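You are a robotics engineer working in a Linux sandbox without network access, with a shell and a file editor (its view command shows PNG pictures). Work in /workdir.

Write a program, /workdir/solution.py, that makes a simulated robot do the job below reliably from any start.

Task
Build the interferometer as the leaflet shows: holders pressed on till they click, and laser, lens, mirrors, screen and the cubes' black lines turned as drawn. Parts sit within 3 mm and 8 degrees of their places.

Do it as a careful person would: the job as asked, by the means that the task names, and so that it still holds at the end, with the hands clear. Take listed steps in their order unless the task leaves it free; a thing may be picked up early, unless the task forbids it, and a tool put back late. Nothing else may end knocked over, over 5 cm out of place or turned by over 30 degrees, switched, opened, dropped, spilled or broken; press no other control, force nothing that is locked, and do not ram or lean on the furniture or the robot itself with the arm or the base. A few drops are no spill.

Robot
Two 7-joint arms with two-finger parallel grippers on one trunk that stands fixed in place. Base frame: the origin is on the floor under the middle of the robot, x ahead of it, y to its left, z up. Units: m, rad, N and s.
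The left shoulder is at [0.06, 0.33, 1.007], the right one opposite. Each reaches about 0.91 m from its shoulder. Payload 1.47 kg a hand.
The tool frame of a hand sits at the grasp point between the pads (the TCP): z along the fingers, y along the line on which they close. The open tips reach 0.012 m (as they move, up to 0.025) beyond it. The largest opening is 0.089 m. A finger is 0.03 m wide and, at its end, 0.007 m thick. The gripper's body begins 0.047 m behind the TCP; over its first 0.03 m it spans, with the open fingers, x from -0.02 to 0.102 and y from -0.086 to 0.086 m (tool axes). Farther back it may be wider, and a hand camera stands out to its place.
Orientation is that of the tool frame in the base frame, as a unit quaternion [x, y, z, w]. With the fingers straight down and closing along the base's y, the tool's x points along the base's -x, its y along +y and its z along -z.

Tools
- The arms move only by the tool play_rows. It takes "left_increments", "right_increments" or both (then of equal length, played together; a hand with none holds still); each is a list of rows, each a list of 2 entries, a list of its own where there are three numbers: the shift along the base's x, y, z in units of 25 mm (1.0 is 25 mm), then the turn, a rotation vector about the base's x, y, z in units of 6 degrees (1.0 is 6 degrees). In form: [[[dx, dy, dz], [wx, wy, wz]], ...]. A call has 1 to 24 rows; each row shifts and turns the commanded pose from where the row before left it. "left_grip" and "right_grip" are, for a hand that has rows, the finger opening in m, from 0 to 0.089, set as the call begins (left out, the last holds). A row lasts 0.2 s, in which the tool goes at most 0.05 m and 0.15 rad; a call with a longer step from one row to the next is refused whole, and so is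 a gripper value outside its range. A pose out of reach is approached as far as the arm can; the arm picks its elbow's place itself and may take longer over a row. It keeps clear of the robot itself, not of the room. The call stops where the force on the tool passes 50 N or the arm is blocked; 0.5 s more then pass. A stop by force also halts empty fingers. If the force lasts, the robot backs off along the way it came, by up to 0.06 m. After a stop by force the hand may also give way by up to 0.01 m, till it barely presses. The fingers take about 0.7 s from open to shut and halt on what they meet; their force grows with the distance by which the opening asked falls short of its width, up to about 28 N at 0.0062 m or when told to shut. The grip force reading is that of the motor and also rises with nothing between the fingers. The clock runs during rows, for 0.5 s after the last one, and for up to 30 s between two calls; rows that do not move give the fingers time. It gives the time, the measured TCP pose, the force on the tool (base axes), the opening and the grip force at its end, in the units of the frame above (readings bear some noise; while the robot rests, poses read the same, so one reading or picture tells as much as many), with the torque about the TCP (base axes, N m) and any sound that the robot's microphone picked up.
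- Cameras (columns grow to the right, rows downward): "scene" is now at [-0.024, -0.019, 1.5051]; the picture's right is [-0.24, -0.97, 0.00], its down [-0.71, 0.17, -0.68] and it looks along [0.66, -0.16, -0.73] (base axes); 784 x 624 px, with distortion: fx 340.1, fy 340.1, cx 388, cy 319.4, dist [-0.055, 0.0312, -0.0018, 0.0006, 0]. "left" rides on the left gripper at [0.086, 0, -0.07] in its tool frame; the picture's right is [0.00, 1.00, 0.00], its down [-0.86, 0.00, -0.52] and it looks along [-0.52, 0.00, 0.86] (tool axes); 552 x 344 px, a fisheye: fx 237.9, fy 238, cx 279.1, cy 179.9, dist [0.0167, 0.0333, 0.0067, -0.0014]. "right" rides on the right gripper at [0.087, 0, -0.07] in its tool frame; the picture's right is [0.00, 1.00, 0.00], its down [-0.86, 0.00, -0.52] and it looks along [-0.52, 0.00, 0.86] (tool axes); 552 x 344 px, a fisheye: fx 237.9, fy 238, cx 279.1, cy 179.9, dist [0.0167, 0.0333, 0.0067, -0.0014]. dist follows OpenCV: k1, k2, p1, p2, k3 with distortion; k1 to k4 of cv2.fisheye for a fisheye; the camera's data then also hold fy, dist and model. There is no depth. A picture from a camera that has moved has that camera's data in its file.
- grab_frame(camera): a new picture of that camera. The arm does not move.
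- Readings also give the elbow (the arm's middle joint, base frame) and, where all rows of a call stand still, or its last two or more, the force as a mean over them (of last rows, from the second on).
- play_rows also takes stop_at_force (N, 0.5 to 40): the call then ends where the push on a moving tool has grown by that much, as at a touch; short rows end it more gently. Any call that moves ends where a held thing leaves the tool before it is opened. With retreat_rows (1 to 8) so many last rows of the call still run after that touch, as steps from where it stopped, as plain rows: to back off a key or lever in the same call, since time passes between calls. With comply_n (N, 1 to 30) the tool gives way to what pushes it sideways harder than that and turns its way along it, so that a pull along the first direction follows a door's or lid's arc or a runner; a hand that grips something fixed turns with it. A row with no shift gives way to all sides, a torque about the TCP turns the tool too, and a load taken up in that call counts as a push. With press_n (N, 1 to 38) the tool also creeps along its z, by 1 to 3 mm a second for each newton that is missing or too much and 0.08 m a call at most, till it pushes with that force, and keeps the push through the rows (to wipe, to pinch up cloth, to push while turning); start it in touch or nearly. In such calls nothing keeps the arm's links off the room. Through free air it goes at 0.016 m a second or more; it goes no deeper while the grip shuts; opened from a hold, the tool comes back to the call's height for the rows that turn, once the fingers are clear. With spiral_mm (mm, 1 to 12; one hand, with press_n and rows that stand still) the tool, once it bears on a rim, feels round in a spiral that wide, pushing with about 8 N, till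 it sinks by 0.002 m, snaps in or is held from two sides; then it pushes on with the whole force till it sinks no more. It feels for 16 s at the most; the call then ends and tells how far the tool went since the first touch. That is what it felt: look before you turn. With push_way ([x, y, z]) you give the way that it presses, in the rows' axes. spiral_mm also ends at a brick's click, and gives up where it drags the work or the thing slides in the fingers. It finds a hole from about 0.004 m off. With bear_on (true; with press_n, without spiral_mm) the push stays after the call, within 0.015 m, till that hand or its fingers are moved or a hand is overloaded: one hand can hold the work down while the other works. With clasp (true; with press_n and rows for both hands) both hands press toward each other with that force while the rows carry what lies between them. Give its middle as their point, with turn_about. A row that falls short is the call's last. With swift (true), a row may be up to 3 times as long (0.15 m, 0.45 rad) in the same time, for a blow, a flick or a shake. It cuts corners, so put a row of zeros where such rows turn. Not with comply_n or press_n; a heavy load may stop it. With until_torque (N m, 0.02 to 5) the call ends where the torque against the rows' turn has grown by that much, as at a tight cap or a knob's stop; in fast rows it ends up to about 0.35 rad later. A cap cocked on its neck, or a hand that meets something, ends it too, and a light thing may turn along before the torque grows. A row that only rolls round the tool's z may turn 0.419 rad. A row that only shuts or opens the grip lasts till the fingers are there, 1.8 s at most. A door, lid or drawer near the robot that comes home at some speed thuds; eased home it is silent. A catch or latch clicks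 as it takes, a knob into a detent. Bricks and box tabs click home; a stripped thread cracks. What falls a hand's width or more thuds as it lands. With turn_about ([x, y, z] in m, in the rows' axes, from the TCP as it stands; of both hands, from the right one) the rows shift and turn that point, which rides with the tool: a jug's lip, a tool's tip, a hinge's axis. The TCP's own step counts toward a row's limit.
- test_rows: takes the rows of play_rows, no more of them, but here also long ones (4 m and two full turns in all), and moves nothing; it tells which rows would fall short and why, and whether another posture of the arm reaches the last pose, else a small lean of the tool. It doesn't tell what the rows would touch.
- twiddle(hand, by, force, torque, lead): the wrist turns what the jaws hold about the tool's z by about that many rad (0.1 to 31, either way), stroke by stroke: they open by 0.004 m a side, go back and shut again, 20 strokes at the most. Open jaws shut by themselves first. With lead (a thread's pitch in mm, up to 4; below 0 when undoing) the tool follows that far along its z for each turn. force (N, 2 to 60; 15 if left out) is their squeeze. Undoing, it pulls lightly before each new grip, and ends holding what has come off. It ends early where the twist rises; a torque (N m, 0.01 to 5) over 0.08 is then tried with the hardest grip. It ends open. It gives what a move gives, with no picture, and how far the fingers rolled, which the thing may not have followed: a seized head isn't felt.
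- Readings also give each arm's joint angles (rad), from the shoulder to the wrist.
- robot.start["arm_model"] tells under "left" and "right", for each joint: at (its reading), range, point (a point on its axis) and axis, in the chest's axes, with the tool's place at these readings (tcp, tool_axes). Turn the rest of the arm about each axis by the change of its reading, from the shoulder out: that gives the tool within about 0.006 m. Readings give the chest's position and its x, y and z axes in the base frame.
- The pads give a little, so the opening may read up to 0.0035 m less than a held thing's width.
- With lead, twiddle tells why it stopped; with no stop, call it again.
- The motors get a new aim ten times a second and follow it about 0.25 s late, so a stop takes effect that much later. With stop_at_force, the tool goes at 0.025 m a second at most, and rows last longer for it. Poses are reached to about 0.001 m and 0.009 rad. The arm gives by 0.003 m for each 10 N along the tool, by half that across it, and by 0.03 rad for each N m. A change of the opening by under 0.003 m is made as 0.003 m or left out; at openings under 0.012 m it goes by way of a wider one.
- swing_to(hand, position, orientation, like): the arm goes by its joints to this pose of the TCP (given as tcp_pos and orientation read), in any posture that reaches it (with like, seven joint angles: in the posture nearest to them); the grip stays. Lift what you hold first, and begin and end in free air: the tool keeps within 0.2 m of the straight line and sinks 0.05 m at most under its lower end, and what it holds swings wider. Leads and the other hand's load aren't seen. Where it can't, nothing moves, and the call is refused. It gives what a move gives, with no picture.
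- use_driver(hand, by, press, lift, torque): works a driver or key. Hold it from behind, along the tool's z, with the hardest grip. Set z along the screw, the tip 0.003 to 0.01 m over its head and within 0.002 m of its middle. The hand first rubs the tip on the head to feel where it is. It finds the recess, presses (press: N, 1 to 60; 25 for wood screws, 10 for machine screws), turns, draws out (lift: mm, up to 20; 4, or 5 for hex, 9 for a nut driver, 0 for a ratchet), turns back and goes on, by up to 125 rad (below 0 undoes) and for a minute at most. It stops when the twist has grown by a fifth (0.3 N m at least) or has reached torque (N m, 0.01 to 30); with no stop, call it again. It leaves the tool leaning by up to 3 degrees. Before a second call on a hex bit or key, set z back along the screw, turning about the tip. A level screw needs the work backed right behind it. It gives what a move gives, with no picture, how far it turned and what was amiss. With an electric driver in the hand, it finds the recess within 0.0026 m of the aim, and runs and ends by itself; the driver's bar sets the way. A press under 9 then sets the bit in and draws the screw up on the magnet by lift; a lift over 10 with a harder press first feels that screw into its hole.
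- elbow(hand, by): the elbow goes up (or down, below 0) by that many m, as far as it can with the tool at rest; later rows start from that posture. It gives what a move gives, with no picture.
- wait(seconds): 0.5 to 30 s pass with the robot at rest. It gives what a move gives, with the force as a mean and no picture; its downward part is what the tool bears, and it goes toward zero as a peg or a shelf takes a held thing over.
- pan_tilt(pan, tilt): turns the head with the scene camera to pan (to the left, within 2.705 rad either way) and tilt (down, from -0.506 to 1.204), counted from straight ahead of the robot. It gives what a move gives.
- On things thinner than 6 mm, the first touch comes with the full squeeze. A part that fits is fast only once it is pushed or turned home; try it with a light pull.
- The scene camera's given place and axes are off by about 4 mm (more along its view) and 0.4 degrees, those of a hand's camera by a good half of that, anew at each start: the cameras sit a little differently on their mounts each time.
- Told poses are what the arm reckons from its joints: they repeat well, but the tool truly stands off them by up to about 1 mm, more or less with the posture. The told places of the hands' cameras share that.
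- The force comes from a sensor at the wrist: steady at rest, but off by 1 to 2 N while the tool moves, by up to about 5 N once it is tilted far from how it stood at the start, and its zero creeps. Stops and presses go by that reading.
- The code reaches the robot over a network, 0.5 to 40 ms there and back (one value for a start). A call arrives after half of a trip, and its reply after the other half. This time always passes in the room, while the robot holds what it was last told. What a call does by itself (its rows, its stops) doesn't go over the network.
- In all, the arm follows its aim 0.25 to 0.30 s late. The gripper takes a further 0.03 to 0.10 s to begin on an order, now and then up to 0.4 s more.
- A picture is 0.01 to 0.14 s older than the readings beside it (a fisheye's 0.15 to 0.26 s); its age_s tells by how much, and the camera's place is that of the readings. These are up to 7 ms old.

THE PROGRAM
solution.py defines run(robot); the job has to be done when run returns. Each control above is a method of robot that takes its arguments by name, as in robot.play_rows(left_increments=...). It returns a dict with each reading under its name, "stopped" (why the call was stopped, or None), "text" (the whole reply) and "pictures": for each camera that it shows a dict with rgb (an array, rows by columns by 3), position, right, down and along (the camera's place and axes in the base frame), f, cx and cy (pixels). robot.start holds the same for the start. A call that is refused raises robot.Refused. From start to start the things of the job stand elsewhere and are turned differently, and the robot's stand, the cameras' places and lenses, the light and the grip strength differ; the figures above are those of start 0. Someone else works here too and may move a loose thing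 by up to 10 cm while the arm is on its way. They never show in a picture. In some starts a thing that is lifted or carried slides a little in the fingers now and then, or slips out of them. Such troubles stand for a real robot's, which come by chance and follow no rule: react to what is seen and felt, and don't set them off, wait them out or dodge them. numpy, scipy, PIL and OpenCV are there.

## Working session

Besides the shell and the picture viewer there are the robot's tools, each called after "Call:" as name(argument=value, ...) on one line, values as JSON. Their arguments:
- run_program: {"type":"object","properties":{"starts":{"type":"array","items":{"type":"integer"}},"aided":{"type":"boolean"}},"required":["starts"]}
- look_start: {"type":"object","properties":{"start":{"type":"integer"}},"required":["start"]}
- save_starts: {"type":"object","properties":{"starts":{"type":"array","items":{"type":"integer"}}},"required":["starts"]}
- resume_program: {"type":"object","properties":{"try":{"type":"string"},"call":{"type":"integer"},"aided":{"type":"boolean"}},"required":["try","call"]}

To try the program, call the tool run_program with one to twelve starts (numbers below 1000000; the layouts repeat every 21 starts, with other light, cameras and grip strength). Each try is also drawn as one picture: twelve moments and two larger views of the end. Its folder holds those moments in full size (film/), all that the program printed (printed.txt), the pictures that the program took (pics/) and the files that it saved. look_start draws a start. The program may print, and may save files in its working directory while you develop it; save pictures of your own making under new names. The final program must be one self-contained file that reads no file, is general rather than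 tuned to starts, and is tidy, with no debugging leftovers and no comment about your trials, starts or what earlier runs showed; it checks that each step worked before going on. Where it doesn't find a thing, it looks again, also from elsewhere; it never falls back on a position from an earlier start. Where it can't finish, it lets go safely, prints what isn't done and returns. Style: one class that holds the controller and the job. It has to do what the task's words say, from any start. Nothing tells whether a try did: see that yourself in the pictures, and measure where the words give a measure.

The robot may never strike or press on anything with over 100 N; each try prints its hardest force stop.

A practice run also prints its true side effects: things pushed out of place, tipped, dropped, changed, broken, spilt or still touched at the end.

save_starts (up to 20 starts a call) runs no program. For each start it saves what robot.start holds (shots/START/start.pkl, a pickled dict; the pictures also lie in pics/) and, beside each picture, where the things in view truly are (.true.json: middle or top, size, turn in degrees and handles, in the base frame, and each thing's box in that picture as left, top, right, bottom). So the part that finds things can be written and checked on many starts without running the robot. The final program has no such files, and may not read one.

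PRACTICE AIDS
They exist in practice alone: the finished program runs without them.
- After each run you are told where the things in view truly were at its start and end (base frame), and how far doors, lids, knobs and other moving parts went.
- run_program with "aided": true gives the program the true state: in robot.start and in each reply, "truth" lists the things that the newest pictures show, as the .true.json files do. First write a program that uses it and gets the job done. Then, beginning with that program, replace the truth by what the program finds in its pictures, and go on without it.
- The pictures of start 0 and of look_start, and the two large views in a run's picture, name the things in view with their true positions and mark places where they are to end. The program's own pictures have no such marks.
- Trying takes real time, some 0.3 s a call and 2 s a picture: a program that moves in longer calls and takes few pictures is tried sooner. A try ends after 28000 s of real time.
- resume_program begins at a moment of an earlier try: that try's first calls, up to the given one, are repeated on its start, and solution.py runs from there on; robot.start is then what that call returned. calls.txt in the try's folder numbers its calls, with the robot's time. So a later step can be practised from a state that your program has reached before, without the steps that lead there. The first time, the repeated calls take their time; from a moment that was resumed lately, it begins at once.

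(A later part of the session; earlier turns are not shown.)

Call:
run_program(starts=[93,94,95,96,97,98,99,100,101,102,103,105])

```text
start 93: the program ran to its end; ended at 836 s after 459 calls; force stops 0; side effects: none; picture: runs/037_start93/film.png
truly, at the start (base frame, m): breadboard middle [0.636, -0.323, 0.752], turned -104.0 degrees; laser cradle middle [0.72, -0.034, 0.773], turned -101.0 degrees; lens post middle [0.703, -0.122, 0.785], turned -101.0 degrees; cube table middle [0.561, -0.095, 0.773], turned -101.0 degrees; kinematic mount middle [0.642, -0.111, 0.783], turned -101.0 degrees; kinematic mount middle [0.659, -0.022, 0.783], turned -101.0 degrees; cube table middle [0.773, -0.136, 0.773], turned -101.0 degrees; screen clip middle [0.578, -0.007, 0.775], turned -101.0 degrees; laser module middle [0.443, -0.37, 0.752], turned -100.0 degrees; beam splitter cube middle [0.488, -0.241, 0.752], turned -91.0 degrees; mirror slide middle [0.469, -0.655, 0.763], turned -101.0 degrees; beam splitter cube middle [0.468, -0.303, 0.752], turned -105.0 degrees; mirror slide middle [0.533, -0.667, 0.763], turned -101.0 degrees; viewing screen middle [0.597, -0.679, 0.77], turned -101.0 degrees; click-on post holder middle [0.473, -0.503, 0.761], turned -106.0 degrees; click-on post holder middle [0.54, -0.509, 0.761], turned -70.0 degrees
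truly, at the end (base frame, m): breadboard middle [0.636, -0.323, 0.752], turned -104.0 degrees; laser cradle middle [0.588, -0.196, 0.797], turned -104.0 degrees; lens post middle [0.571, -0.269, 0.809], turned -14.0 degrees; cube table middle [0.552, -0.341, 0.797], turned -14.0 degrees; kinematic mount middle [0.527, -0.419, 0.807], turned 122.0 degrees; kinematic mount middle [0.632, -0.356, 0.808], turned -59.0 degrees; cube table middle [0.607, -0.432, 0.797], turned -14.0 degrees; screen clip middle [0.68, -0.45, 0.799], turned -104.0 degrees; laser module middle [0.587, -0.2, 0.832], turned -104.0 degrees; beam splitter cube middle [0.607, -0.431, 0.832], turned 76.0 degrees; mirror slide middle [0.624, -0.36, 0.838], turned -59.0 degrees; beam splitter cube middle [0.553, -0.341, 0.832], turned -104.0 degrees; mirror slide middle [0.534, -0.415, 0.838], turned 122.0 degrees; viewing screen middle [0.68, -0.45, 0.845], turned -104.0 degrees; click-on post holder middle [0.588, -0.196, 0.778], turned -65.0 degrees; click-on post holder middle [0.553, -0.341, 0.778], turned -64.0 degrees
the mirror slide for the far mirror: it does not sit as drawn
the mirror slide for the far mirror: it is not where it was
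the mirror slide for the far mirror: it does not sit as drawn
the mirror slide for the far mirror: it is not where it was
the mirror slide for the far mirror: it does not sit as drawn
real 1561 s, cpu 76 s, calls 459

start 94: the program ran to its end; ended at 1060 s after 503 calls; force stops 0; side effects: none; picture: runs/037_start94/film.png
truly, at the start (base frame, m): breadboard middle [0.694, -0.273, 0.752], turned -96.0 degrees; laser cradle middle [0.733, 0.032, 0.773], turned -94.0 degrees; lens post middle [0.726, -0.057, 0.785], turned -94.0 degrees; cube table middle [0.582, -0.046, 0.773], turned -94.0 degrees; kinematic mount middle [0.664, -0.053, 0.783], turned -94.0 degrees; kinematic mount middle [0.671, 0.037, 0.783], turned -94.0 degrees; cube table middle [0.798, -0.063, 0.773], turned -94.0 degrees; screen clip middle [0.589, 0.043, 0.775], turned -94.0 degrees; laser module middle [0.507, -0.359, 0.752], turned -75.0 degrees; beam splitter cube middle [0.529, -0.179, 0.752], turned -90.0 degrees; mirror slide middle [0.554, -0.613, 0.763], turned -94.0 degrees; beam splitter cube middle [0.536, -0.261, 0.752], turned -84.0 degrees; mirror slide middle [0.619, -0.618, 0.763], turned -94.0 degrees; viewing screen middle [0.684, -0.623, 0.77], turned -94.0 degrees; click-on post holder middle [0.542, -0.48, 0.761], turned -89.0 degrees; click-on post holder middle [0.6, -0.457, 0.761], turned -99.0 degrees
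truly, at the end (base frame, m): breadboard middle [0.694, -0.273, 0.752], turned -96.0 degrees; laser cradle middle [0.629, -0.153, 0.797], turned -96.0 degrees; lens post middle [0.621, -0.228, 0.809], turned -6.0 degrees; cube table middle [0.613, -0.303, 0.797], turned -6.0 degrees; kinematic mount middle [0.599, -0.382, 0.807], turned 129.0 degrees; kinematic mount middle [0.694, -0.305, 0.807], turned -51.0 degrees; cube table middle [0.681, -0.385, 0.797], turned -6.0 degrees; screen clip middle [0.755, -0.393, 0.799], turned -96.0 degrees; laser module middle [0.629, -0.158, 0.832], turned -96.0 degrees; beam splitter cube middle [0.682, -0.385, 0.833], turned -96.0 degrees; mirror slide middle [0.606, -0.377, 0.838], turned 129.0 degrees; beam splitter cube middle [0.614, -0.303, 0.832], turned -96.0 degrees; mirror slide middle [0.688, -0.311, 0.838], turned -51.0 degrees; viewing screen middle [0.754, -0.394, 0.845], turned -96.0 degrees; click-on post holder middle [0.621, -0.228, 0.778], turned -61.0 degrees; click-on post holder middle [0.605, -0.377, 0.778], turned -70.0 degrees
the holder for the near mirror: stopped in row 5 (right hand): the held thing left the tool; the commanded pose is now the measured one
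the holder for the laser: stopped in row 4 (right hand): the held thing left the tool; the commanded pose is now the measured one
the screen clip for the screen: stopped in row 5 (right hand): the held thing left the tool; the commanded pose is now the measured one
real 1804 s, cpu 248 s, calls 503

start 95: the program ran to its end; ended at 890 s after 422 calls; force stops 1, the hardest at 50 N; side effects: none; picture: runs/037_start95/film.png
truly, at the start (base frame, m): breadboard middle [0.677, -0.326, 0.752], turned -101.0 degrees; laser cradle middle [0.725, -0.022, 0.773], turned -97.0 degrees; lens post middle [0.714, -0.111, 0.785], turned -97.0 degrees; cube table middle [0.571, -0.094, 0.773], turned -97.0 degrees; kinematic mount middle [0.653, -0.104, 0.783], turned -97.0 degrees; kinematic mount middle [0.664, -0.014, 0.783], turned -97.0 degrees; cube table middle [0.786, -0.12, 0.773], turned -97.0 degrees; screen clip middle [0.582, -0.004, 0.775], turned -97.0 degrees; laser module middle [0.512, -0.349, 0.752], turned -94.0 degrees; beam splitter cube middle [0.53, -0.221, 0.752], turned -69.0 degrees; mirror slide middle [0.518, -0.658, 0.763], turned -97.0 degrees; beam splitter cube middle [0.496, -0.266, 0.752], turned -104.0 degrees; mirror slide middle [0.582, -0.666, 0.763], turned -97.0 degrees; viewing screen middle [0.647, -0.674, 0.77], turned -97.0 degrees; click-on post holder middle [0.494, -0.519, 0.761], turned -77.0 degrees; click-on post holder middle [0.599, -0.515, 0.761], turned -97.0 degrees
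truly, at the end (base frame, m): breadboard middle [0.676, -0.326, 0.752], turned -101.0 degrees; laser cradle middle [0.622, -0.201, 0.797], turned -101.0 degrees; lens post middle [0.608, -0.274, 0.809], turned -10.0 degrees; cube table middle [0.594, -0.348, 0.797], turned -11.0 degrees; kinematic mount middle [0.573, -0.426, 0.807], turned 124.0 degrees; kinematic mount middle [0.675, -0.357, 0.807], turned -56.0 degrees; cube table middle [0.653, -0.436, 0.797], turned -11.0 degrees; screen clip middle [0.727, -0.45, 0.799], turned -101.0 degrees; laser module middle [0.621, -0.205, 0.832], turned -101.0 degrees; beam splitter cube middle [0.654, -0.436, 0.832], turned -101.0 degrees; mirror slide middle [0.58, -0.421, 0.838], turned 124.0 degrees; beam splitter cube middle [0.594, -0.348, 0.832], turned -101.0 degrees; mirror slide middle [0.668, -0.362, 0.838], turned -56.0 degrees; viewing screen middle [0.727, -0.45, 0.845], turned -101.0 degrees; click-on post holder middle [0.594, -0.348, 0.778], turned -89.0 degrees; click-on post holder middle [0.58, -0.422, 0.778], turned -71.0 degrees
the holder for the screen: stopped in row 13 (right hand): the held thing left the tool; the commanded pose is now the measured one
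the holder for the far mirror: it is not where it was
the holder for the laser: the arm fell short
the kinematic mount for the far mirror: stopped in row 5 (right hand): the held thing left the tool; the commanded pose is now the measured one
real 1594 s, cpu 192 s, calls 422

start 96: the program ran to its end; ended at 869 s after 472 calls; force stops 0; side effects: none; picture: runs/037_start96/film.png
truly, at the start (base frame, m): breadboard middle [0.665, -0.341, 0.752], turned -109.0 degrees; laser cradle middle [0.725, -0.036, 0.773], turned -101.0 degrees; lens post middle [0.709, -0.124, 0.785], turned -101.0 degrees; cube table middle [0.567, -0.098, 0.773], turned -101.0 degrees; kinematic mount middle [0.648, -0.113, 0.783], turned -101.0 degrees; kinematic mount middle [0.664, -0.024, 0.783], turned -101.0 degrees; cube table middle [0.779, -0.137, 0.773], turned -101.0 degrees; screen clip middle [0.584, -0.009, 0.775], turned -101.0 degrees; laser module middle [0.491, -0.375, 0.752], turned -108.0 degrees; beam splitter cube middle [0.508, -0.227, 0.752], turned -77.0 degrees; mirror slide middle [0.478, -0.658, 0.763], turned -101.0 degrees; beam splitter cube middle [0.493, -0.309, 0.752], turned -115.0 degrees; mirror slide middle [0.541, -0.67, 0.763], turned -101.0 degrees; viewing screen middle [0.605, -0.682, 0.77], turned -101.0 degrees; click-on post holder middle [0.461, -0.477, 0.761], turned -90.0 degrees; click-on post holder middle [0.523, -0.528, 0.761], turned -117.0 degrees
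truly, at the end (base frame, m): breadboard middle [0.665, -0.341, 0.752], turned -109.0 degrees; laser cradle middle [0.63, -0.21, 0.797], turned -110.0 degrees; lens post middle [0.605, -0.28, 0.809], turned -19.0 degrees; cube table middle [0.58, -0.351, 0.797], turned -19.0 degrees; kinematic mount middle [0.547, -0.426, 0.807], turned 117.0 degrees; kinematic mount middle [0.659, -0.372, 0.807], turned -65.0 degrees; cube table middle [0.625, -0.447, 0.797], turned -19.0 degrees; screen clip middle [0.697, -0.472, 0.799], turned -108.0 degrees; laser module middle [0.629, -0.215, 0.832], turned -110.0 degrees; beam splitter cube middle [0.626, -0.447, 0.832], turned -109.0 degrees; mirror slide middle [0.555, -0.422, 0.838], turned 117.0 degrees; beam splitter cube middle [0.58, -0.351, 0.832], turned -109.0 degrees; mirror slide middle [0.651, -0.376, 0.838], turned -65.0 degrees; viewing screen middle [0.698, -0.473, 0.845], turned -108.0 degrees; click-on post holder middle [0.63, -0.21, 0.778], turned -45.0 degrees; click-on post holder middle [0.58, -0.351, 0.778], turned -97.0 degrees
the holder for the far mirror: it is not where it was
the screen for the screen: it does not sit as drawn
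the mirror slide for the near mirror: it does not sit as drawn
the mirror slide for the near mirror: it does not sit as drawn
real 1535 s, cpu 112 s, calls 472

start 97: the program ran to its end; ended at 746 s after 383 calls; force stops 2, the hardest at 50 N; side effects: none; picture: runs/037_start97/film.png
truly, at the start (base frame, m): breadboard middle [0.748, -0.202, 0.752], turned -94.0 degrees; laser cradle middle [0.728, 0.093, 0.773], turned -91.0 degrees; lens post middle [0.727, 0.003, 0.785], turned -91.0 degrees; cube table middle [0.583, 0.005, 0.773], turned -91.0 degrees; kinematic mount middle [0.665, 0.004, 0.783], turned -91.0 degrees; kinematic mount middle [0.666, 0.094, 0.783], turned -91.0 degrees; cube table middle [0.799, 0.003, 0.773], turned -91.0 degrees; screen clip middle [0.584, 0.095, 0.775], turned -91.0 degrees; laser module middle [0.585, -0.308, 0.752], turned -92.0 degrees; beam splitter cube middle [0.569, -0.117, 0.752], turned -82.0 degrees; mirror slide middle [0.593, -0.562, 0.763], turned -91.0 degrees; beam splitter cube middle [0.539, -0.218, 0.752], turned -95.0 degrees; mirror slide middle [0.658, -0.563, 0.763], turned -91.0 degrees; viewing screen middle [0.723, -0.564, 0.77], turned -91.0 degrees; click-on post holder middle [0.58, -0.405, 0.761], turned -75.0 degrees; click-on post holder middle [0.644, -0.405, 0.761], turned -85.0 degrees
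truly, at the end (base frame, m): breadboard middle [0.748, -0.202, 0.752], turned -94.0 degrees; laser cradle middle [0.68, -0.084, 0.797], turned -94.0 degrees; lens post middle [0.674, -0.159, 0.809], turned -4.0 degrees; cube table middle [0.669, -0.234, 0.797], turned -4.0 degrees; kinematic mount middle [0.657, -0.314, 0.807], turned 130.0 degrees; kinematic mount middle [0.75, -0.234, 0.807], turned -49.0 degrees; cube table middle [0.738, -0.314, 0.797], turned -4.0 degrees; screen clip middle [0.812, -0.321, 0.799], turned -95.0 degrees; laser module middle [0.679, -0.089, 0.832], turned -94.0 degrees; beam splitter cube middle [0.738, -0.314, 0.832], turned -94.0 degrees; mirror slide middle [0.663, -0.308, 0.838], turned 131.0 degrees; beam splitter cube middle [0.669, -0.234, 0.832], turned -94.0 degrees; mirror slide middle [0.744, -0.239, 0.838], turned -49.0 degrees; viewing screen middle [0.812, -0.322, 0.845], turned -95.0 degrees; click-on post holder middle [0.674, -0.159, 0.778], turned -60.0 degrees; click-on post holder middle [0.663, -0.308, 0.778], turned -82.0 degrees
the holder for the screen: it is not where it was
the cube table for the second cube: stopped in row 4 (right hand): the held thing left the tool; the commanded pose is now the measured one
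the kinematic mount for the far mirror: stopped in row 5 (right hand): the held thing left the tool; the commanded pose is now the measured one
real 1340 s, cpu 121 s, calls 383

start 98: the program ran to its end; ended at 683 s after 361 calls; force stops 0; side effects: none; picture: runs/037_start98/film.png
truly, at the start (base frame, m): breadboard middle [0.742, -0.25, 0.752], turned -98.0 degrees; laser cradle middle [0.737, 0.058, 0.773], turned -93.0 degrees; lens post middle [0.732, -0.032, 0.785], turned -93.0 degrees; cube table middle [0.588, -0.024, 0.773], turned -93.0 degrees; kinematic mount middle [0.67, -0.028, 0.783], turned -93.0 degrees; kinematic mount middle [0.675, 0.061, 0.783], turned -93.0 degrees; cube table middle [0.804, -0.036, 0.773], turned -93.0 degrees; screen clip middle [0.593, 0.066, 0.775], turned -93.0 degrees; laser module middle [0.547, -0.288, 0.752], turned -125.0 degrees; beam splitter cube middle [0.557, -0.082, 0.752], turned -71.0 degrees; mirror slide middle [0.57, -0.591, 0.763], turned -93.0 degrees; beam splitter cube middle [0.584, -0.228, 0.752], turned -97.0 degrees; mirror slide middle [0.635, -0.594, 0.763], turned -93.0 degrees; viewing screen middle [0.7, -0.598, 0.77], turned -93.0 degrees; click-on post holder middle [0.543, -0.424, 0.761], turned -67.0 degrees; click-on post holder middle [0.606, -0.435, 0.761], turned -82.0 degrees
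truly, at the end (base frame, m): breadboard middle [0.742, -0.25, 0.752], turned -98.0 degrees; laser cradle middle [0.68, -0.128, 0.797], turned -97.0 degrees; lens post middle [0.67, -0.202, 0.809], turned -7.0 degrees; cube table middle [0.66, -0.276, 0.797], turned -7.0 degrees; kinematic mount middle [0.643, -0.356, 0.807], turned 127.0 degrees; kinematic mount middle [0.742, -0.281, 0.807], turned -53.0 degrees; cube table middle [0.725, -0.361, 0.797], turned -7.0 degrees; screen clip middle [0.799, -0.371, 0.799], turned -98.0 degrees; laser module middle [0.679, -0.133, 0.832], turned -97.0 degrees; beam splitter cube middle [0.725, -0.361, 0.832], turned -97.0 degrees; mirror slide middle [0.65, -0.351, 0.838], turned 127.0 degrees; beam splitter cube middle [0.661, -0.276, 0.832], turned 82.0 degrees; mirror slide middle [0.735, -0.287, 0.838], turned -53.0 degrees; viewing screen middle [0.799, -0.371, 0.845], turned -98.0 degrees; click-on post holder middle [0.68, -0.128, 0.778], turned -45.0 degrees; click-on post holder middle [0.66, -0.277, 0.778], turned -57.0 degrees
the holder for the far mirror: it is not where it was
real 1279 s, cpu 101 s, calls 361

start 99: the program ran to its end; ended at 1931 s after 1085 calls; force stops 1, the hardest at 50 N; side effects: mz table0 on the floor; picture: runs/037_start99/film.png
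truly, at the start (base frame, m): breadboard middle [0.702, -0.244, 0.752], turned -103.0 degrees; laser cradle middle [0.719, 0.055, 0.773], turned -93.0 degrees; lens post middle [0.714, -0.035, 0.785], turned -93.0 degrees; cube table middle [0.57, -0.027, 0.773], turned -93.0 degrees; kinematic mount middle [0.652, -0.031, 0.783], turned -93.0 degrees; kinematic mount middle [0.657, 0.058, 0.783], turned -93.0 degrees; cube table middle [0.786, -0.038, 0.773], turned -93.0 degrees; screen clip middle [0.575, 0.063, 0.775], turned -93.0 degrees; laser module middle [0.506, -0.32, 0.752], turned -116.0 degrees; beam splitter cube middle [0.538, -0.156, 0.752], turned -96.0 degrees; mirror slide middle [0.557, -0.594, 0.763], turned -93.0 degrees; beam splitter cube middle [0.52, -0.255, 0.752], turned -73.0 degrees; mirror slide middle [0.622, -0.598, 0.763], turned -93.0 degrees; viewing screen middle [0.687, -0.601, 0.77], turned -93.0 degrees; click-on post holder middle [0.503, -0.45, 0.761], turned -62.0 degrees; click-on post holder middle [0.591, -0.461, 0.761], turned -97.0 degrees
truly, at the end (base frame, m): breadboard middle [0.702, -0.244, 0.752], turned -103.0 degrees; laser cradle middle [0.652, -0.117, 0.797], turned -103.0 degrees; lens post middle [0.636, -0.191, 0.809], turned -13.0 degrees; cube table middle [0.721, -0.215, 0.012], turned -52.0 degrees; kinematic mount middle [0.594, -0.342, 0.807], turned 122.0 degrees; kinematic mount middle [0.7, -0.276, 0.807], turned -58.0 degrees; cube table middle [0.674, -0.354, 0.798], turned -12.0 degrees; screen clip middle [0.748, -0.371, 0.799], turned -104.0 degrees; laser module middle [0.506, -0.32, 0.752], turned -116.0 degrees; beam splitter cube middle [0.538, -0.156, 0.752], turned -96.0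 degrees; mirror slide middle [0.557, -0.594, 0.763], turned -93.0 degrees; beam splitter cube middle [0.52, -0.255, 0.752], turned -73.0 degrees; mirror slide middle [0.622, -0.598, 0.763], turned -93.0 degrees; viewing screen middle [0.687, -0.601, 0.77], turned -93.0 degrees; click-on post holder middle [0.652, -0.118, 0.778], turned -18.0 degrees; click-on post holder middle [0.619, -0.264, 0.778], turned -70.0 degrees
the cube table for the first cube: stopped in row 6 (right hand): the held thing left the tool; the commanded pose is now the measured one
the cube table for the first cube: none was found that can be taken
the cube table for the first cube: none was found that can be taken
the cube table for the first cube: none was found that can be taken
the cube table for the first cube: none was found that can be taken
the cube table for the first cube: none was found that can be taken
the cube table for the first cube: none was found that can be taken
the cube table for the first cube: none was found that can be taken
not done: the cube table for the first cube
not done: the beam splitter cube for the second cube
not done: the beam splitter cube for the first cube
not done: the laser for the laser
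not done: the screen for the screen
not done: the mirror slide for the far mirror
not done: the mirror slide for the near mirror
real 2355 s, cpu 180 s, calls 1085

start 100: the program ran to its end; ended at 690 s after 359 calls; force stops 0; side effects: none; picture: runs/037_start100/film.png
truly, at the start (base frame, m): breadboard middle [0.691, -0.275, 0.752], turned -100.0 degrees; laser cradle middle [0.721, 0.015, 0.773], turned -94.0 degrees; lens post middle [0.714, -0.075, 0.785], turned -94.0 degrees; cube table middle [0.571, -0.064, 0.773], turned -94.0 degrees; kinematic mount middle [0.653, -0.07, 0.783], turned -94.0 degrees; kinematic mount middle [0.659, 0.02, 0.783], turned -94.0 degrees; cube table middle [0.786, -0.08, 0.773], turned -94.0 degrees; screen clip middle [0.578, 0.026, 0.775], turned -94.0 degrees; laser module middle [0.508, -0.332, 0.752], turned -96.0 degrees; beam splitter cube middle [0.523, -0.132, 0.752], turned -107.0 degrees; mirror slide middle [0.543, -0.63, 0.763], turned -94.0 degrees; beam splitter cube middle [0.529, -0.216, 0.752], turned -79.0 degrees; mirror slide middle [0.608, -0.635, 0.763], turned -94.0 degrees; viewing screen middle [0.673, -0.64, 0.77], turned -94.0 degrees; click-on post holder middle [0.522, -0.467, 0.761], turned -69.0 degrees; click-on post holder middle [0.632, -0.475, 0.761], turned -92.0 degrees
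truly, at the end (base frame, m): breadboard middle [0.691, -0.275, 0.752], turned -100.0 degrees; laser cradle middle [0.635, -0.151, 0.797], turned -100.0 degrees; lens post middle [0.622, -0.225, 0.809], turned -9.0 degrees; cube table middle [0.609, -0.299, 0.797], turned -10.0 degrees; kinematic mount middle [0.589, -0.378, 0.807], turned 125.0 degrees; kinematic mount middle [0.69, -0.307, 0.807], turned -55.0 degrees; cube table middle [0.67, -0.386, 0.797], turned -10.0 degrees; screen clip middle [0.744, -0.398, 0.799], turned -101.0 degrees; laser module middle [0.634, -0.156, 0.832], turned -100.0 degrees; beam splitter cube middle [0.67, -0.386, 0.832], turned -100.0 degrees; mirror slide middle [0.596, -0.372, 0.838], turned 125.0 degrees; beam splitter cube middle [0.609, -0.299, 0.832], turned 80.0 degrees; mirror slide middle [0.683, -0.312, 0.838], turned -55.0 degrees; viewing screen middle [0.744, -0.398, 0.845], turned -101.0 degrees; click-on post holder middle [0.635, -0.151, 0.778], turned -18.0 degrees; click-on post holder middle [0.609, -0.299, 0.778], turned -68.0 degrees
the holder for the near mirror: stopped in row 4 (right hand): the held thing left the tool; the commanded pose is now the measured one
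real 1298 s, cpu 76 s, calls 359

start 101: the program ran to its end; ended at 696 s after 371 calls; force stops 0; side effects: none; picture: runs/037_start101/film.png
truly, at the start (base frame, m): breadboard middle [0.705, -0.262, 0.752], turned -100.0 degrees; laser cradle middle [0.72, 0.037, 0.773], turned -95.0 degrees; lens post middle [0.712, -0.052, 0.785], turned -95.0 degrees; cube table middle [0.568, -0.039, 0.773], turned -95.0 degrees; kinematic mount middle [0.65, -0.047, 0.783], turned -95.0 degrees; kinematic mount middle [0.658, 0.043, 0.783], turned -95.0 degrees; cube table middle [0.783, -0.059, 0.773], turned -95.0 degrees; screen clip middle [0.576, 0.05, 0.775], turned -95.0 degrees; laser module middle [0.524, -0.306, 0.752], turned -101.0 degrees; beam splitter cube middle [0.558, -0.133, 0.752], turned -96.0 degrees; mirror slide middle [0.532, -0.605, 0.763], turned -95.0 degrees; beam splitter cube middle [0.503, -0.202, 0.752], turned -108.0 degrees; mirror slide middle [0.597, -0.611, 0.763], turned -95.0 degrees; viewing screen middle [0.661, -0.617, 0.77], turned -95.0 degrees; click-on post holder middle [0.517, -0.408, 0.761], turned -118.0 degrees; click-on post holder middle [0.568, -0.454, 0.761], turned -98.0 degrees
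truly, at the end (base frame, m): breadboard middle [0.705, -0.262, 0.752], turned -100.0 degrees; laser cradle middle [0.648, -0.139, 0.797], turned -100.0 degrees; lens post middle [0.636, -0.213, 0.809], turned -10.0 degrees; cube table middle [0.623, -0.287, 0.797], turned -10.0 degrees; kinematic mount middle [0.604, -0.365, 0.807], turned 125.0 degrees; kinematic mount middle [0.705, -0.294, 0.807], turned -55.0 degrees; cube table middle [0.684, -0.372, 0.797], turned -10.0 degrees; screen clip middle [0.759, -0.386, 0.799], turned -100.0 degrees; laser module middle [0.647, -0.143, 0.832], turned -100.0 degrees; beam splitter cube middle [0.684, -0.372, 0.833], turned -100.0 degrees; mirror slide middle [0.611, -0.36, 0.838], turned 125.0 degrees; beam splitter cube middle [0.623, -0.287, 0.832], turned -100.0 degrees; mirror slide middle [0.698, -0.299, 0.838], turned -55.0 degrees; viewing screen middle [0.758, -0.386, 0.845], turned -100.0 degrees; click-on post holder middle [0.648, -0.139, 0.778], turned -89.0 degrees; click-on post holder middle [0.623, -0.286, 0.778], turned -69.0 degrees
the holder for the second cube: it is not where it was
real 1346 s, cpu 99 s, calls 371

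start 102: the program ran to its end; ended at 613 s after 338 calls; force stops 0; side effects: none; picture: runs/037_start102/film.png
truly, at the start (base frame, m): breadboard middle [0.719, -0.187, 0.752], turned -97.0 degrees; laser cradle middle [0.71, 0.107, 0.773], turned -89.0 degrees; lens post middle [0.713, 0.017, 0.785], turned -89.0 degrees; cube table middle [0.569, 0.013, 0.773], turned -89.0 degrees; kinematic mount middle [0.651, 0.015, 0.783], turned -89.0 degrees; kinematic mount middle [0.648, 0.105, 0.783], turned -89.0 degrees; cube table middle [0.785, 0.018, 0.773], turned -89.0 degrees; screen clip middle [0.566, 0.103, 0.775], turned -89.0 degrees; laser module middle [0.535, -0.274, 0.752], turned -55.0 degrees; beam splitter cube middle [0.528, -0.06, 0.752], turned -103.0 degrees; mirror slide middle [0.598, -0.553, 0.763], turned -89.0 degrees; beam splitter cube middle [0.525, -0.188, 0.752], turned -64.0 degrees; mirror slide middle [0.663, -0.552, 0.763], turned -89.0 degrees; viewing screen middle [0.728, -0.55, 0.77], turned -89.0 degrees; click-on post holder middle [0.541, -0.403, 0.761], turned -92.0 degrees; click-on post holder middle [0.638, -0.397, 0.761], turned -87.0 degrees
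truly, at the end (base frame, m): breadboard middle [0.719, -0.187, 0.752], turned -97.0 degrees; laser cradle middle [0.657, -0.065, 0.797], turned -97.0 degrees; lens post middle [0.647, -0.14, 0.809], turned -7.0 degrees; cube table middle [0.637, -0.214, 0.797], turned -8.0 degrees; kinematic mount middle [0.621, -0.293, 0.807], turned 125.0 degrees; kinematic mount middle [0.719, -0.218, 0.807], turned -53.0 degrees; cube table middle [0.702, -0.298, 0.797], turned -7.0 degrees; screen clip middle [0.777, -0.308, 0.799], turned -97.0 degrees; laser module middle [0.656, -0.07, 0.832], turned -97.0 degrees; beam splitter cube middle [0.702, -0.298, 0.832], turned -97.0 degrees; mirror slide middle [0.628, -0.289, 0.838], turned 125.0 degrees; beam splitter cube middle [0.637, -0.214, 0.832], turned -98.0 degrees; mirror slide middle [0.712, -0.224, 0.838], turned -53.0 degrees; viewing screen middle [0.777, -0.308, 0.845], turned -97.0 degrees; click-on post holder middle [0.657, -0.065, 0.778], turned -35.0 degrees; click-on post holder middle [0.638, -0.214, 0.778], turned -65.0 degrees
real 1154 s, cpu 56 s, calls 338

start 103: the program ran to its end; ended at 745 s after 426 calls; force stops 0; side effects: none; picture: runs/037_start103/film.png
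truly, at the start (base frame, m): breadboard middle [0.638, -0.353, 0.752], turned -108.0 degrees; laser cradle middle [0.721, -0.056, 0.773], turned -102.0 degrees; lens post middle [0.702, -0.144, 0.785], turned -102.0 degrees; cube table middle [0.561, -0.114, 0.773], turned -102.0 degrees; kinematic mount middle [0.641, -0.131, 0.783], turned -102.0 degrees; kinematic mount middle [0.66, -0.043, 0.783], turned -102.0 degrees; cube table middle [0.772, -0.159, 0.773], turned -102.0 degrees; screen clip middle [0.58, -0.026, 0.775], turned -102.0 degrees; laser module middle [0.479, -0.36, 0.752], turned -102.0 degrees; beam splitter cube middle [0.494, -0.242, 0.752], turned -120.0 degrees; mirror slide middle [0.457, -0.671, 0.763], turned -102.0 degrees; beam splitter cube middle [0.475, -0.282, 0.752], turned -99.0 degrees; mirror slide middle [0.52, -0.685, 0.763], turned -102.0 degrees; viewing screen middle [0.584, -0.699, 0.77], turned -102.0 degrees; click-on post holder middle [0.452, -0.517, 0.761], turned -99.0 degrees; click-on post holder middle [0.528, -0.545, 0.761], turned -110.0 degrees
truly, at the end (base frame, m): breadboard middle [0.638, -0.353, 0.752], turned -108.0 degrees; laser cradle middle [0.6, -0.222, 0.797], turned -107.0 degrees; lens post middle [0.577, -0.293, 0.809], turned -17.0 degrees; cube table middle [0.554, -0.365, 0.797], turned -17.0 degrees; kinematic mount middle [0.523, -0.44, 0.807], turned 117.0 degrees; kinematic mount middle [0.634, -0.383, 0.807], turned -62.0 degrees; cube table middle [0.602, -0.459, 0.797], turned -107.0 degrees; screen clip middle [0.673, -0.482, 0.799], turned -108.0 degrees; laser module middle [0.599, -0.227, 0.832], turned -107.0 degrees; beam splitter cube middle [0.602, -0.459, 0.832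], turned -107.0 degrees; mirror slide middle [0.53, -0.436, 0.838], turned 117.0 degrees; beam splitter cube middle [0.554, -0.364, 0.832], turned -107.0 degrees; mirror slide middle [0.626, -0.387, 0.838], turned -62.0 degrees; viewing screen middle [0.674, -0.483, 0.845], turned -108.0 degrees; click-on post holder middle [0.6, -0.222, 0.778], turned -55.0 degrees; click-on post holder middle [0.553, -0.365, 0.778], turned -102.0 degrees
the mirror slide for the far mirror: it does not sit as drawn
the mirror slide for the far mirror: it does not sit as drawn
real 1372 s, cpu 60 s, calls 426

start 105: the program ran to its end; ended at 951 s after 489 calls; force stops 1, the hardest at 50 N; side effects: none; picture: runs/037_start105/film.png
truly, at the start (base frame, m): breadboard middle [0.693, -0.217, 0.752], turned -93.0 degrees; laser cradle middle [0.728, 0.07, 0.773], turned -92.0 degrees; lens post middle [0.725, -0.02, 0.785], turned -92.0 degrees; cube table middle [0.581, -0.016, 0.773], turned -92.0 degrees; kinematic mount middle [0.663, -0.019, 0.783], turned -92.0 degrees; kinematic mount middle [0.666, 0.071, 0.783], turned -92.0 degrees; cube table middle [0.797, -0.023, 0.773], turned -92.0 degrees; screen clip middle [0.584, 0.074, 0.775], turned -92.0 degrees; laser module middle [0.534, -0.364, 0.752], turned -71.0 degrees; beam splitter cube middle [0.548, -0.116, 0.752], turned -84.0 degrees; mirror slide middle [0.579, -0.583, 0.763], turned -92.0 degrees; beam splitter cube middle [0.542, -0.288, 0.752], turned -84.0 degrees; mirror slide middle [0.644, -0.585, 0.763], turned -92.0 degrees; viewing screen middle [0.709, -0.587, 0.77], turned -92.0 degrees; click-on post holder middle [0.547, -0.431, 0.761], turned -79.0 degrees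; click-on post holder middle [0.605, -0.407, 0.761], turned -75.0 degrees
truly, at the end (base frame, m): breadboard middle [0.777, -0.236, 0.752], turned -83.0 degrees; laser cradle middle [0.687, -0.133, 0.797], turned -84.0 degrees; lens post middle [0.696, -0.208, 0.809], turned 4.0 degrees; cube table middle [0.705, -0.282, 0.797], turned -173.0 degrees; kinematic mount middle [0.708, -0.364, 0.807], turned 142.0 degrees; kinematic mount middle [0.785, -0.266, 0.807], turned -38.0 degrees; cube table middle [0.788, -0.348, 0.797], turned -83.0 degrees; screen clip middle [0.862, -0.339, 0.799], turned -83.0 degrees; laser module middle [0.688, -0.137, 0.832], turned -84.0 degrees; beam splitter cube middle [0.789, -0.348, 0.832], turned -83.0 degrees; mirror slide middle [0.714, -0.357, 0.838], turned 142.0 degrees; beam splitter cube middle [0.706, -0.282, 0.832], turned -83.0 degrees; mirror slide middle [0.78, -0.273, 0.838], turned -38.0 degrees; viewing screen middle [0.861, -0.339, 0.845], turned -84.0 degrees; click-on post holder middle [0.687, -0.133, 0.778], turned -8.0 degrees; click-on post holder middle [0.705, -0.282, 0.778], turned -67.0 degrees
the first look: the board was not felt where it was seen
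the lens post for the lens: stopped in row 5 (right hand): the held thing left the tool; the commanded pose is now the measured one
the lens post for the lens: stopped in row 6 (right hand): the held thing left the tool; the commanded pose is now the measured one
the kinematic mount for the far mirror: it does not sit as drawn
real 1631 s, cpu 165 s, calls 489
```

```bash
cd /workdir; for s in 93 96 103 105; do python3 dev/brief.py 037_start$s | grep -E '####|mirror|inspect|screen@|kinem' | grep -v '^holder' | cut -c1-330; done
```

```text
#### 037_start93
kinemat@farmir A.66(0.2,-1.9,-0.4|0.6) L0 S.67 P[33.2:-1T] C.65
kinemat@nearmi A.68 L5 S.67 P[0.3:-1 0.4:-1 8.1:-1T 12.1:-1 35.7:-1T] C.67
screen@screen A.67 L0 S.60 P[14.3:0T] C.67(-0.8,-2.1,-0.1|0.8) C.71 C.51 C.70(-0.7,3.5,0.1|0.4) C.55(-1.5,-3.3,-0.5|0.4)
mirrors@farmir A.75 A.37(0.6,-6.8,-0.0|-0.3) L0 S.62 P[6.2:-0T 11.5:-1 11.9:-0T] C.51(-0.0,5.9,-0.0|-0.1) C.70(-0.1,-6.1,0.3|-0.3) C.57(-0.5,5.2,-0.0|0.0) C.55(0.3,-5.1,-0.1|0.6) !! it does not sit as drawn
mirrors@farmir A.61 A.66 A.59(0.9,-7.6,0.0|-0.9) A.55 !! it is not where it was
mirrors@farmir any.57 found at [630 -356 838] up [-0.00 -0.00 1.00] fi.66 fi.64 L0 S.59 P[-0.1:-0 0.0:-0 5.6:-0T 5.7:7 5.8:14 5.7:1 0.0:-0 5.6:-0T 5.8:7 5.8:13 5.8:0 -0.2:-1 0.2:-1 12.8:-0T] C.44(0.4,-4.7,-0.2|10.2) C.59(1.5,-1.7,0.0|-2.0) C.65(-0.2,-4.3,0.6|-0.2) C.45(2.3,-0.3,-1.7|-0.5) !! it does not sit as drawn
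mirrors@farmir A.55(-0.2,-1.0,-0.2|2.6) A.56(-0.1,-6.7,0.0|-0.2) !! it is not where it was
mirrors@nearmi any.63 found at [622 -362 838] up [-0.00 0.02 1.00] fi.73 fi.60 L2 S.58 P[-0.3:-0 -1.7:-1 -0.2:-0 11.2:0T] C.71(-0.7,0.6,0.3|2.9) C.39(-3.0,-0.2,-0.3|-1.0)
mirrors@farmir A.66 A.38(1.8,-11.3,0.0|-11.5) L0 S.59(-0.3,-5.0,-0.6|-0.1) S.55 P[11.9:0T] C.55(-0.3,-4.5,0.1|-5.7) C.60(-1.0,-2.0,-0.5|-7.0) C.66(-0.7,-3.7,0.5|0.2) C.48(0.3,3.7,0.3|-0.3) !! it does not sit as drawn
mirrors@farmir A.60(0.6,-1.8,-0.1|2.0) A.58(-0.3,-6.0,-0.1|3.4) L0 G(0.1,1.9|0.6) S.61 P[-0.9:-1 13.0:0T] C.68(1.0,-2.6,-0.1|3.3) C.61(-0.4,-3.9,-0.9|8.1)
inspect@inspec C.84 C.46(6.1,-1.4,-1.5|0.9) C.83(-1.1,-2.3,-0.6|0.7) C.44(-0.5,2.1,0.7|0.9) C.63(-0.4,-4.1,0.8|3.3) C.69 C.78(0.7,-1.8,0.0|-0.4) C.70(-0.7,2.0,-0.3|-0.3) C.72 C.47 C.63 C.57 C.61
#### 037_start96
kinemat@farmir A.62 L0 G(-0.4,0.6|-1.5) S.70 P[36.3:-1T] C.65
kinemat@nearmi A.64(-0.6,-1.7,-0.3|-0.3) L2 S.75 P[-1.0:-2 5.2:-2T 9.6:-2 21.9:-2T 24.1:3 27.1:5 33.1:4] C.55
screen@screen A.64 L0 S.66 P[14.3:-1T] C.45(0.2,-2.8,0.3|-0.8) C.47(0.1,-3.5,-0.8|1.2) C.20(0.4,-1.1,0.8|-14.2) C.65 C.27(1.4,1.1,0.2|12.5) C.43(-1.0,-5.3,1.7|-5.5) C.62(-0.9,-4.0,0.7|0.2) C.33(-0.8,-3.8,-0.6|5.5) C.69 C.26(-0.9,-0.6,0.7|20.1) !! it does not sit as drawn
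screen@screen A.69 L0 S.71 P[13.9:-0T] C.59(-1.0,-3.2,-0.3|2.6) C.68 C.50(-0.0,-2.8,1.5|1.3) C.71(-0.9,2.2,0.1|0.9) C.47(-0.2,-3.5,-1.8|1.4)
mirrors@farmir A.72 A.32(0.2,-6.8,-0.1|0.1) L0 S.60 P[12.7:-1T] C.63(0.1,-0.4,0.0|3.2) C.35
mirrors@nearmi A.77 A.35 L0 S.52 P[12.9:-0T] C.78(-0.1,4.8,-2.0|0.2) C.76(-0.1,-5.3,-1.1|0.3) C.59(-0.3,5.8,-0.4|1.0) C.51(0.8,-6.0,-0.4|-0.4) !! it does not sit as drawn
mirrors@nearmi A.68 A.47(-0.8,5.3,0.1|-1.1) L0 G(0.0,5.0|0.4) S.59 P[0.0:-1 10.9:-1T] C.45(-0.5,6.5,-0.8|5.2) C.23(0.8,-3.4,-0.4|7.5) C.15(-1.0,2.9,0.0|-10.0) C.11(0.0,-2.4,0.0|-20.0) !! it does not sit as drawn
mirrors@nearmi any.65 found at [552 -424 844] up [0.00 -0.50 0.86] fi.62 L12 STOPOVER right w32 [520 -550 740] up [0.0 0.0 1.0] SET_DOWN
mirrors@nearmi any.71 found at [520 -550 758] up [0.00 -0.00 1.00] fi.76 fi.43(-0.3,3.4,-0.2|-15.9) L0 S.65 P[-0.1:-1 12.6:-1T] C.73 C.34(-3.3,-0.6,1.1|1.1)
inspect@inspec C.82 C.60(0.6,1.6,-1.6|2.0) C.81(-1.0,-4.3,-0.4|1.4) C.46 C.82(-0.8,-6.9,-0.2|1.4) C.70 C.77 C.58 C.67 C.39(0.2,-1.0,-0.5|3.2) C.66 C.56 C.61
#### 037_start103
kinemat@farmir A.59 L0 S.64 P[0.4:0 -0.8:-0 7.3:0T 12.2:-0 36.5:1T] C.62(0.2,-0.3,-2.2|1.0)
kinemat@nearmi A.65 L3 S.66 P[-0.8:0 5.1:1T 5.9:7 13.2:1 34.4:1T] C.62
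screen@screen A.61 L0 S.66 P[13.1:1T] C.71 C.69(-0.9,2.1,0.7|1.7) C.70(-1.0,-3.0,-0.5|1.5) C.62(-1.1,3.2,-0.4|-4.9) C.53(-1.6,-4.3,-0.2|-5.6)
mirrors@farmir A.69 A.33(-1.0,-6.0,-0.0|-0.1) L0 S.55 P[8.3:1T 13.2:1 13.6:1T] C.36(0.2,3.0,0.9|-17.8) C.51(0.5,-5.8,-1.4|10.5) C.59(-0.1,6.3,-0.0|1.6) C.49(0.3,-6.2,0.1|4.2) !! it does not sit as drawn
mirrors@farmir A.60 A.66 A.51(0.3,-1.9,0.1|-0.3) A.68 A.62 A.63 A.56 A.53 L0 S.70(0.3,3.0,-0.1|-0.7) P[5.1:1T 5.2:8 5.4:14 5.2:1 -0.7:0 7.1:0T 9.7:3 10.2:2T] C.25(1.3,-5.4,0.7|7.8) C.73(0.1,-2.7,0.4|0.9) C.47(0.3,2.3,0.0|-0.3) C.64(-0.3,-2.4,0.2|-0.0) !! it does not sit as drawn
mirrors@farmir A.76 A.48(1.7,-12.0,0.0|-15.1) L2 S.57 P[-0.3:0 12.7:1T] C.70 C.38(-0.6,-1.4,-0.4|3.6)
mirrors@nearmi A.67 A.38(-1.8,-6.5,-0.1|1.6) L0 S.55(0.3,-2.0,-1.2|0.2) P[0.0:1 0.3:0 -0.6:0 12.8:1T] C.78 C.38
inspect@inspec C.85 C.61(-1.6,2.3,-1.0|-0.0) C.83(-1.3,-3.6,-0.2|0.2) C.46(2.4,0.5,-0.6|0.7) C.69(-1.1,-5.2,-1.4|3.7) C.67 C.73(0.4,1.6,0.6|0.2) C.58(0.0,-1.6,0.3|0.3) C.67 C.40 C.61 C.55 C.62
#### 037_start105
kinemat@farmir A.59(-0.1,-1.8,-0.1|-0.1) L15 S.62(0.4,1.6,1.5|-3.8) P[1.5:1T 6.6:-0 31.1:0T 31.1:6 31.2:11 31.3:16] C.55(-0.9,-4.0,-1.2|2.0) C.57(-1.5,-2.4,0.6|0.9) !! it does not sit as drawn
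kinemat@farmir A.59 L18 S.66(-0.8,1.2,1.6|-3.6) P[3.5:1T 3.6:6 3.9:9 5.0:13 4.8:-1 0.0:-0 7.3:0T 10.9:1 35.7:1T] C.59(0.3,-0.2,-1.6|-0.3)
kinemat@nearmi A.60 L0 G(-0.7,0.8|-1.5) S.73 P[-0.1:-0 1.4:-0 0.6:-0 31.3:-0T 31.7:5 35.2:6] C.55
screen@screen A.52(-0.2,1.7,0.0|1.5) L28 S.56 P[13.2:1T] C.67(-0.3,-2.6,-0.8|-0.7) C.62 C.64(-0.8,-4.8,2.1|-0.4) C.48 C.39(-0.5,-1.7,0.5|10.7)
mirrors@farmir A.74 A.59(1.0,-11.2,0.1|-0.3) L13 S.59 P[12.7:1T] C.64 C.35
mirrors@nearmi A.68(0.1,1.6,-0.1|0.6) A.32(-0.0,-1.6,-0.1|0.6) L0 G(-0.7,0.1|-1.5) S.57 P[12.7:1T] C.78 C.57(-1.1,-7.2,-0.9|-12.7)
inspect@inspec C.62(-0.3,-2.6,0.5|0.4) C.79 C.43(-3.6,-0.5,-0.6|-0.3) C.65(-0.4,3.1,0.8|-0.1) C.40(-1.6,-3.7,-0.2|-0.2) C.74 C.79 C.60 C.67 C.41 C.63(0.1,0.3,1.7|0.2) C.53(1.0,0.7,0.3|-2.7) C.59
```

```bash
cd /workdir && python3 dev/brief.py -s 037_start99 037_start95 | cut -c1-300
```

```text
#### 037_start99
cubetab@firstc A.86 L0 !! stopped in row 6 (right hand): the held thing left the tool
cubetab@firstc any.02 any.08 any.03 any.02 any.00 any.04 any.02 any.00 any.00 any.00 any.00 any.00 any.00 any.00 any.00 found NOTHING !! none was found that can be taken
cubetab@firstc any.02 any.03 any.03 any.03 any.00 any.03 any.03 any.00 any.00 any.00 any.00 any.00 any.00 any.00 any.00 found NOTHING !! none was found that can be taken
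cubetab@firstc any.02 any.03 any.03 any.05 any.00 any.04 any.03 any.00 any.00 any.00 any.00 any.00 any.00 any.00 any.00 found NOTHING !! none was found that can be taken
cubetab@firstc any.04 any.04 any.04 any.02 any.00 any.04 any.03 any.00 any.00 any.00 any.00 any.00 any.00 any.00 any.00 found NOTHING !! none was found that can be taken
cubetab@firstc any.06 any.06 any.02 any.02 any.00 any.03 any.03 any.00 any.00 any.00 any.00 any.00 any.00 any.00 any.00 found NOTHING !! none was found that can be taken
cubetab@firstc any.07 any.06 any.04 any.02 any.00 any.04 any.04 any.00 any.00 any.00 any.00 any.00 any.00 any.00 any.00 found NOTHING !! none was found that can be taken
cubetab@firstc any.10 any.04 any.03 any.02 any.00 any.06 any.02 any.00 any.00 any.00 any.00 any.00 any.00 any.00 any.00 found NOTHING !! none was found that can be taken
#1085 t1931
#### 037_start95
holder@screen A.69 L5 !! stopped in row 13 (right hand): the held thing left the too
holder@screen any.42 any.51 found at [692 -554 754] up [0.98 0.15 -0.11] fi.74 L2 P[5.3:-0T 6.2:7 7.7:12 12.1:15S]
holder@farmir A.05(-8.9,-7.9,0.0|0.0) !! it is not where it was
holder@farmir any.64 any.64 found at [549 -539 763] up [0.00 -0.00 1.00] fi.69 L0 P[4.8:-1T 5.4:7 7.3:16 8.4:22 13.9:22S]
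holder@laser !! the arm fell short
holder@laser A.70 L32 STOPOVER right w25 [480 -770 740] up [0.0 0.0 1.0] SET_DOWN
holder@laser any.64 found at [481 -770 763] up [-0.01 0.00 1.00] fi.69 L0 P[6.2:-0T 6.9:7 8.8:14 13.0:14S]
screenc@screen A.82 L2 G(-0.4,3.5|0.0) S.64 P[1.4:-2 0.8:-2 8.3:-1T 8.6:5 16.9:-1 37.3:-1T] C.65
kinemat@farmir A.66 L0 !! stopped in row 5 (right hand): the held thing left the tool
kinemat@farmir any.53 found at [657 -13 797] up [-0.00 -0.01 1.00] fi.58 L0 S.61 P[0.4:-1 28.9:-2T 31.9:-1 32.7:-2T 35.7:1 36.5:-0T] C.64
beamspl@second A.63 L2 G(-0.2,4.2|0.3) S.63 P[0.0:-1 8.2:-0T] C.69
mirrors@farmir A.73 A.34 L0 G(-0.7,4.2|-1.5) S.55 P[7.5:-1T 12.2:-1 12.6:-0T] C.66(-0.1,-0.4,-1.6|1.4) C.51(-0.4,-5.2,-0.7|-6.4)
inspect@inspec C.81 C.51(2.4,3.2,-1.2|-0.5) C.82(0.2,-2.7,0.5|-0.3) C.47(2.8,1.3,-0.0|-1.0) C.66(-0.2,-3.9,0.9|3.2) C.70 C.75 C.59 C.69 C.42 C.62 C.54 C.62
#422 t890
```

```bash
cd /workdir && diff <(sed '/development tail/,$d' runs/031_start75/solution.py) dev/core.py | grep -n -A75 'def sink_in\|def insert' | sed -n 1,120p | cut -c1-130; sed -n '/def sink_in/,/def release/p' runs/031_start75/solution.py
```

```text
    def sink_in(self, pose):
        """Lowers the held part into its seat, pushing where it catches. Tells whether it is in."""
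        slack = max(0.5 * self.held.kind.sink, 3 * MM)
        touched = self.touch_down(pose)
        for _ in range(6):
            short = self.short_of(pose)
            if short < 2 * MM or self.force()[2] > 12 or not self.bear_down(5 * MM):
                break
            if self.short_of(pose) < short - 2 * MM and self.force()[2] < 4:
                self.touch_down(pose)
        if not touched or self.short_of(pose) > slack:
            self.ease()
            self.measure_grip(self.look())
        return abs(self.short_of(pose)) < slack

    def insert(self, pose):
        """Puts the held part in at a pose, trying a little to each side where it will not go."""
        push = self.click_on if self.held.kind is HOLDER else self.sink_in
        for side in put(upright(0 * Z, heading_of(self.aim)), np.array([0 * X, X, -X, Y, -Y])):
            goal = shifted(pose, 2.5 * MM * side)
            self.go_exactly(self.hand_for(goal, self.held.kind.sink + 0.004), stride=0.01)
            if push(goal):
                return
            self.ease()
        raise RuntimeError('it does not go home')

    def centre(self, pose):
        """Moves the seated part to the middle and the turn of a pose, off the walls of its seat.

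        A part that touches a wall springs back when it is let go, and may stay leaning.
        """
        goal = self.hand_for(pose, self.short_of(pose))
        for _ in range(6):
            self.go(goal, stride=0.006, rests=3)
            error, push = (self.hand() - goal)[:3, 3], self.force() * [1, 1, 0]
            if norm(push) > 1:
                goal = shifted(goal, error + 0.8 * MM * unit(push))
            elif abs(error @ pose[:3, 1]) < 0.45 * MM:
                break

    def release(self, pose):
```

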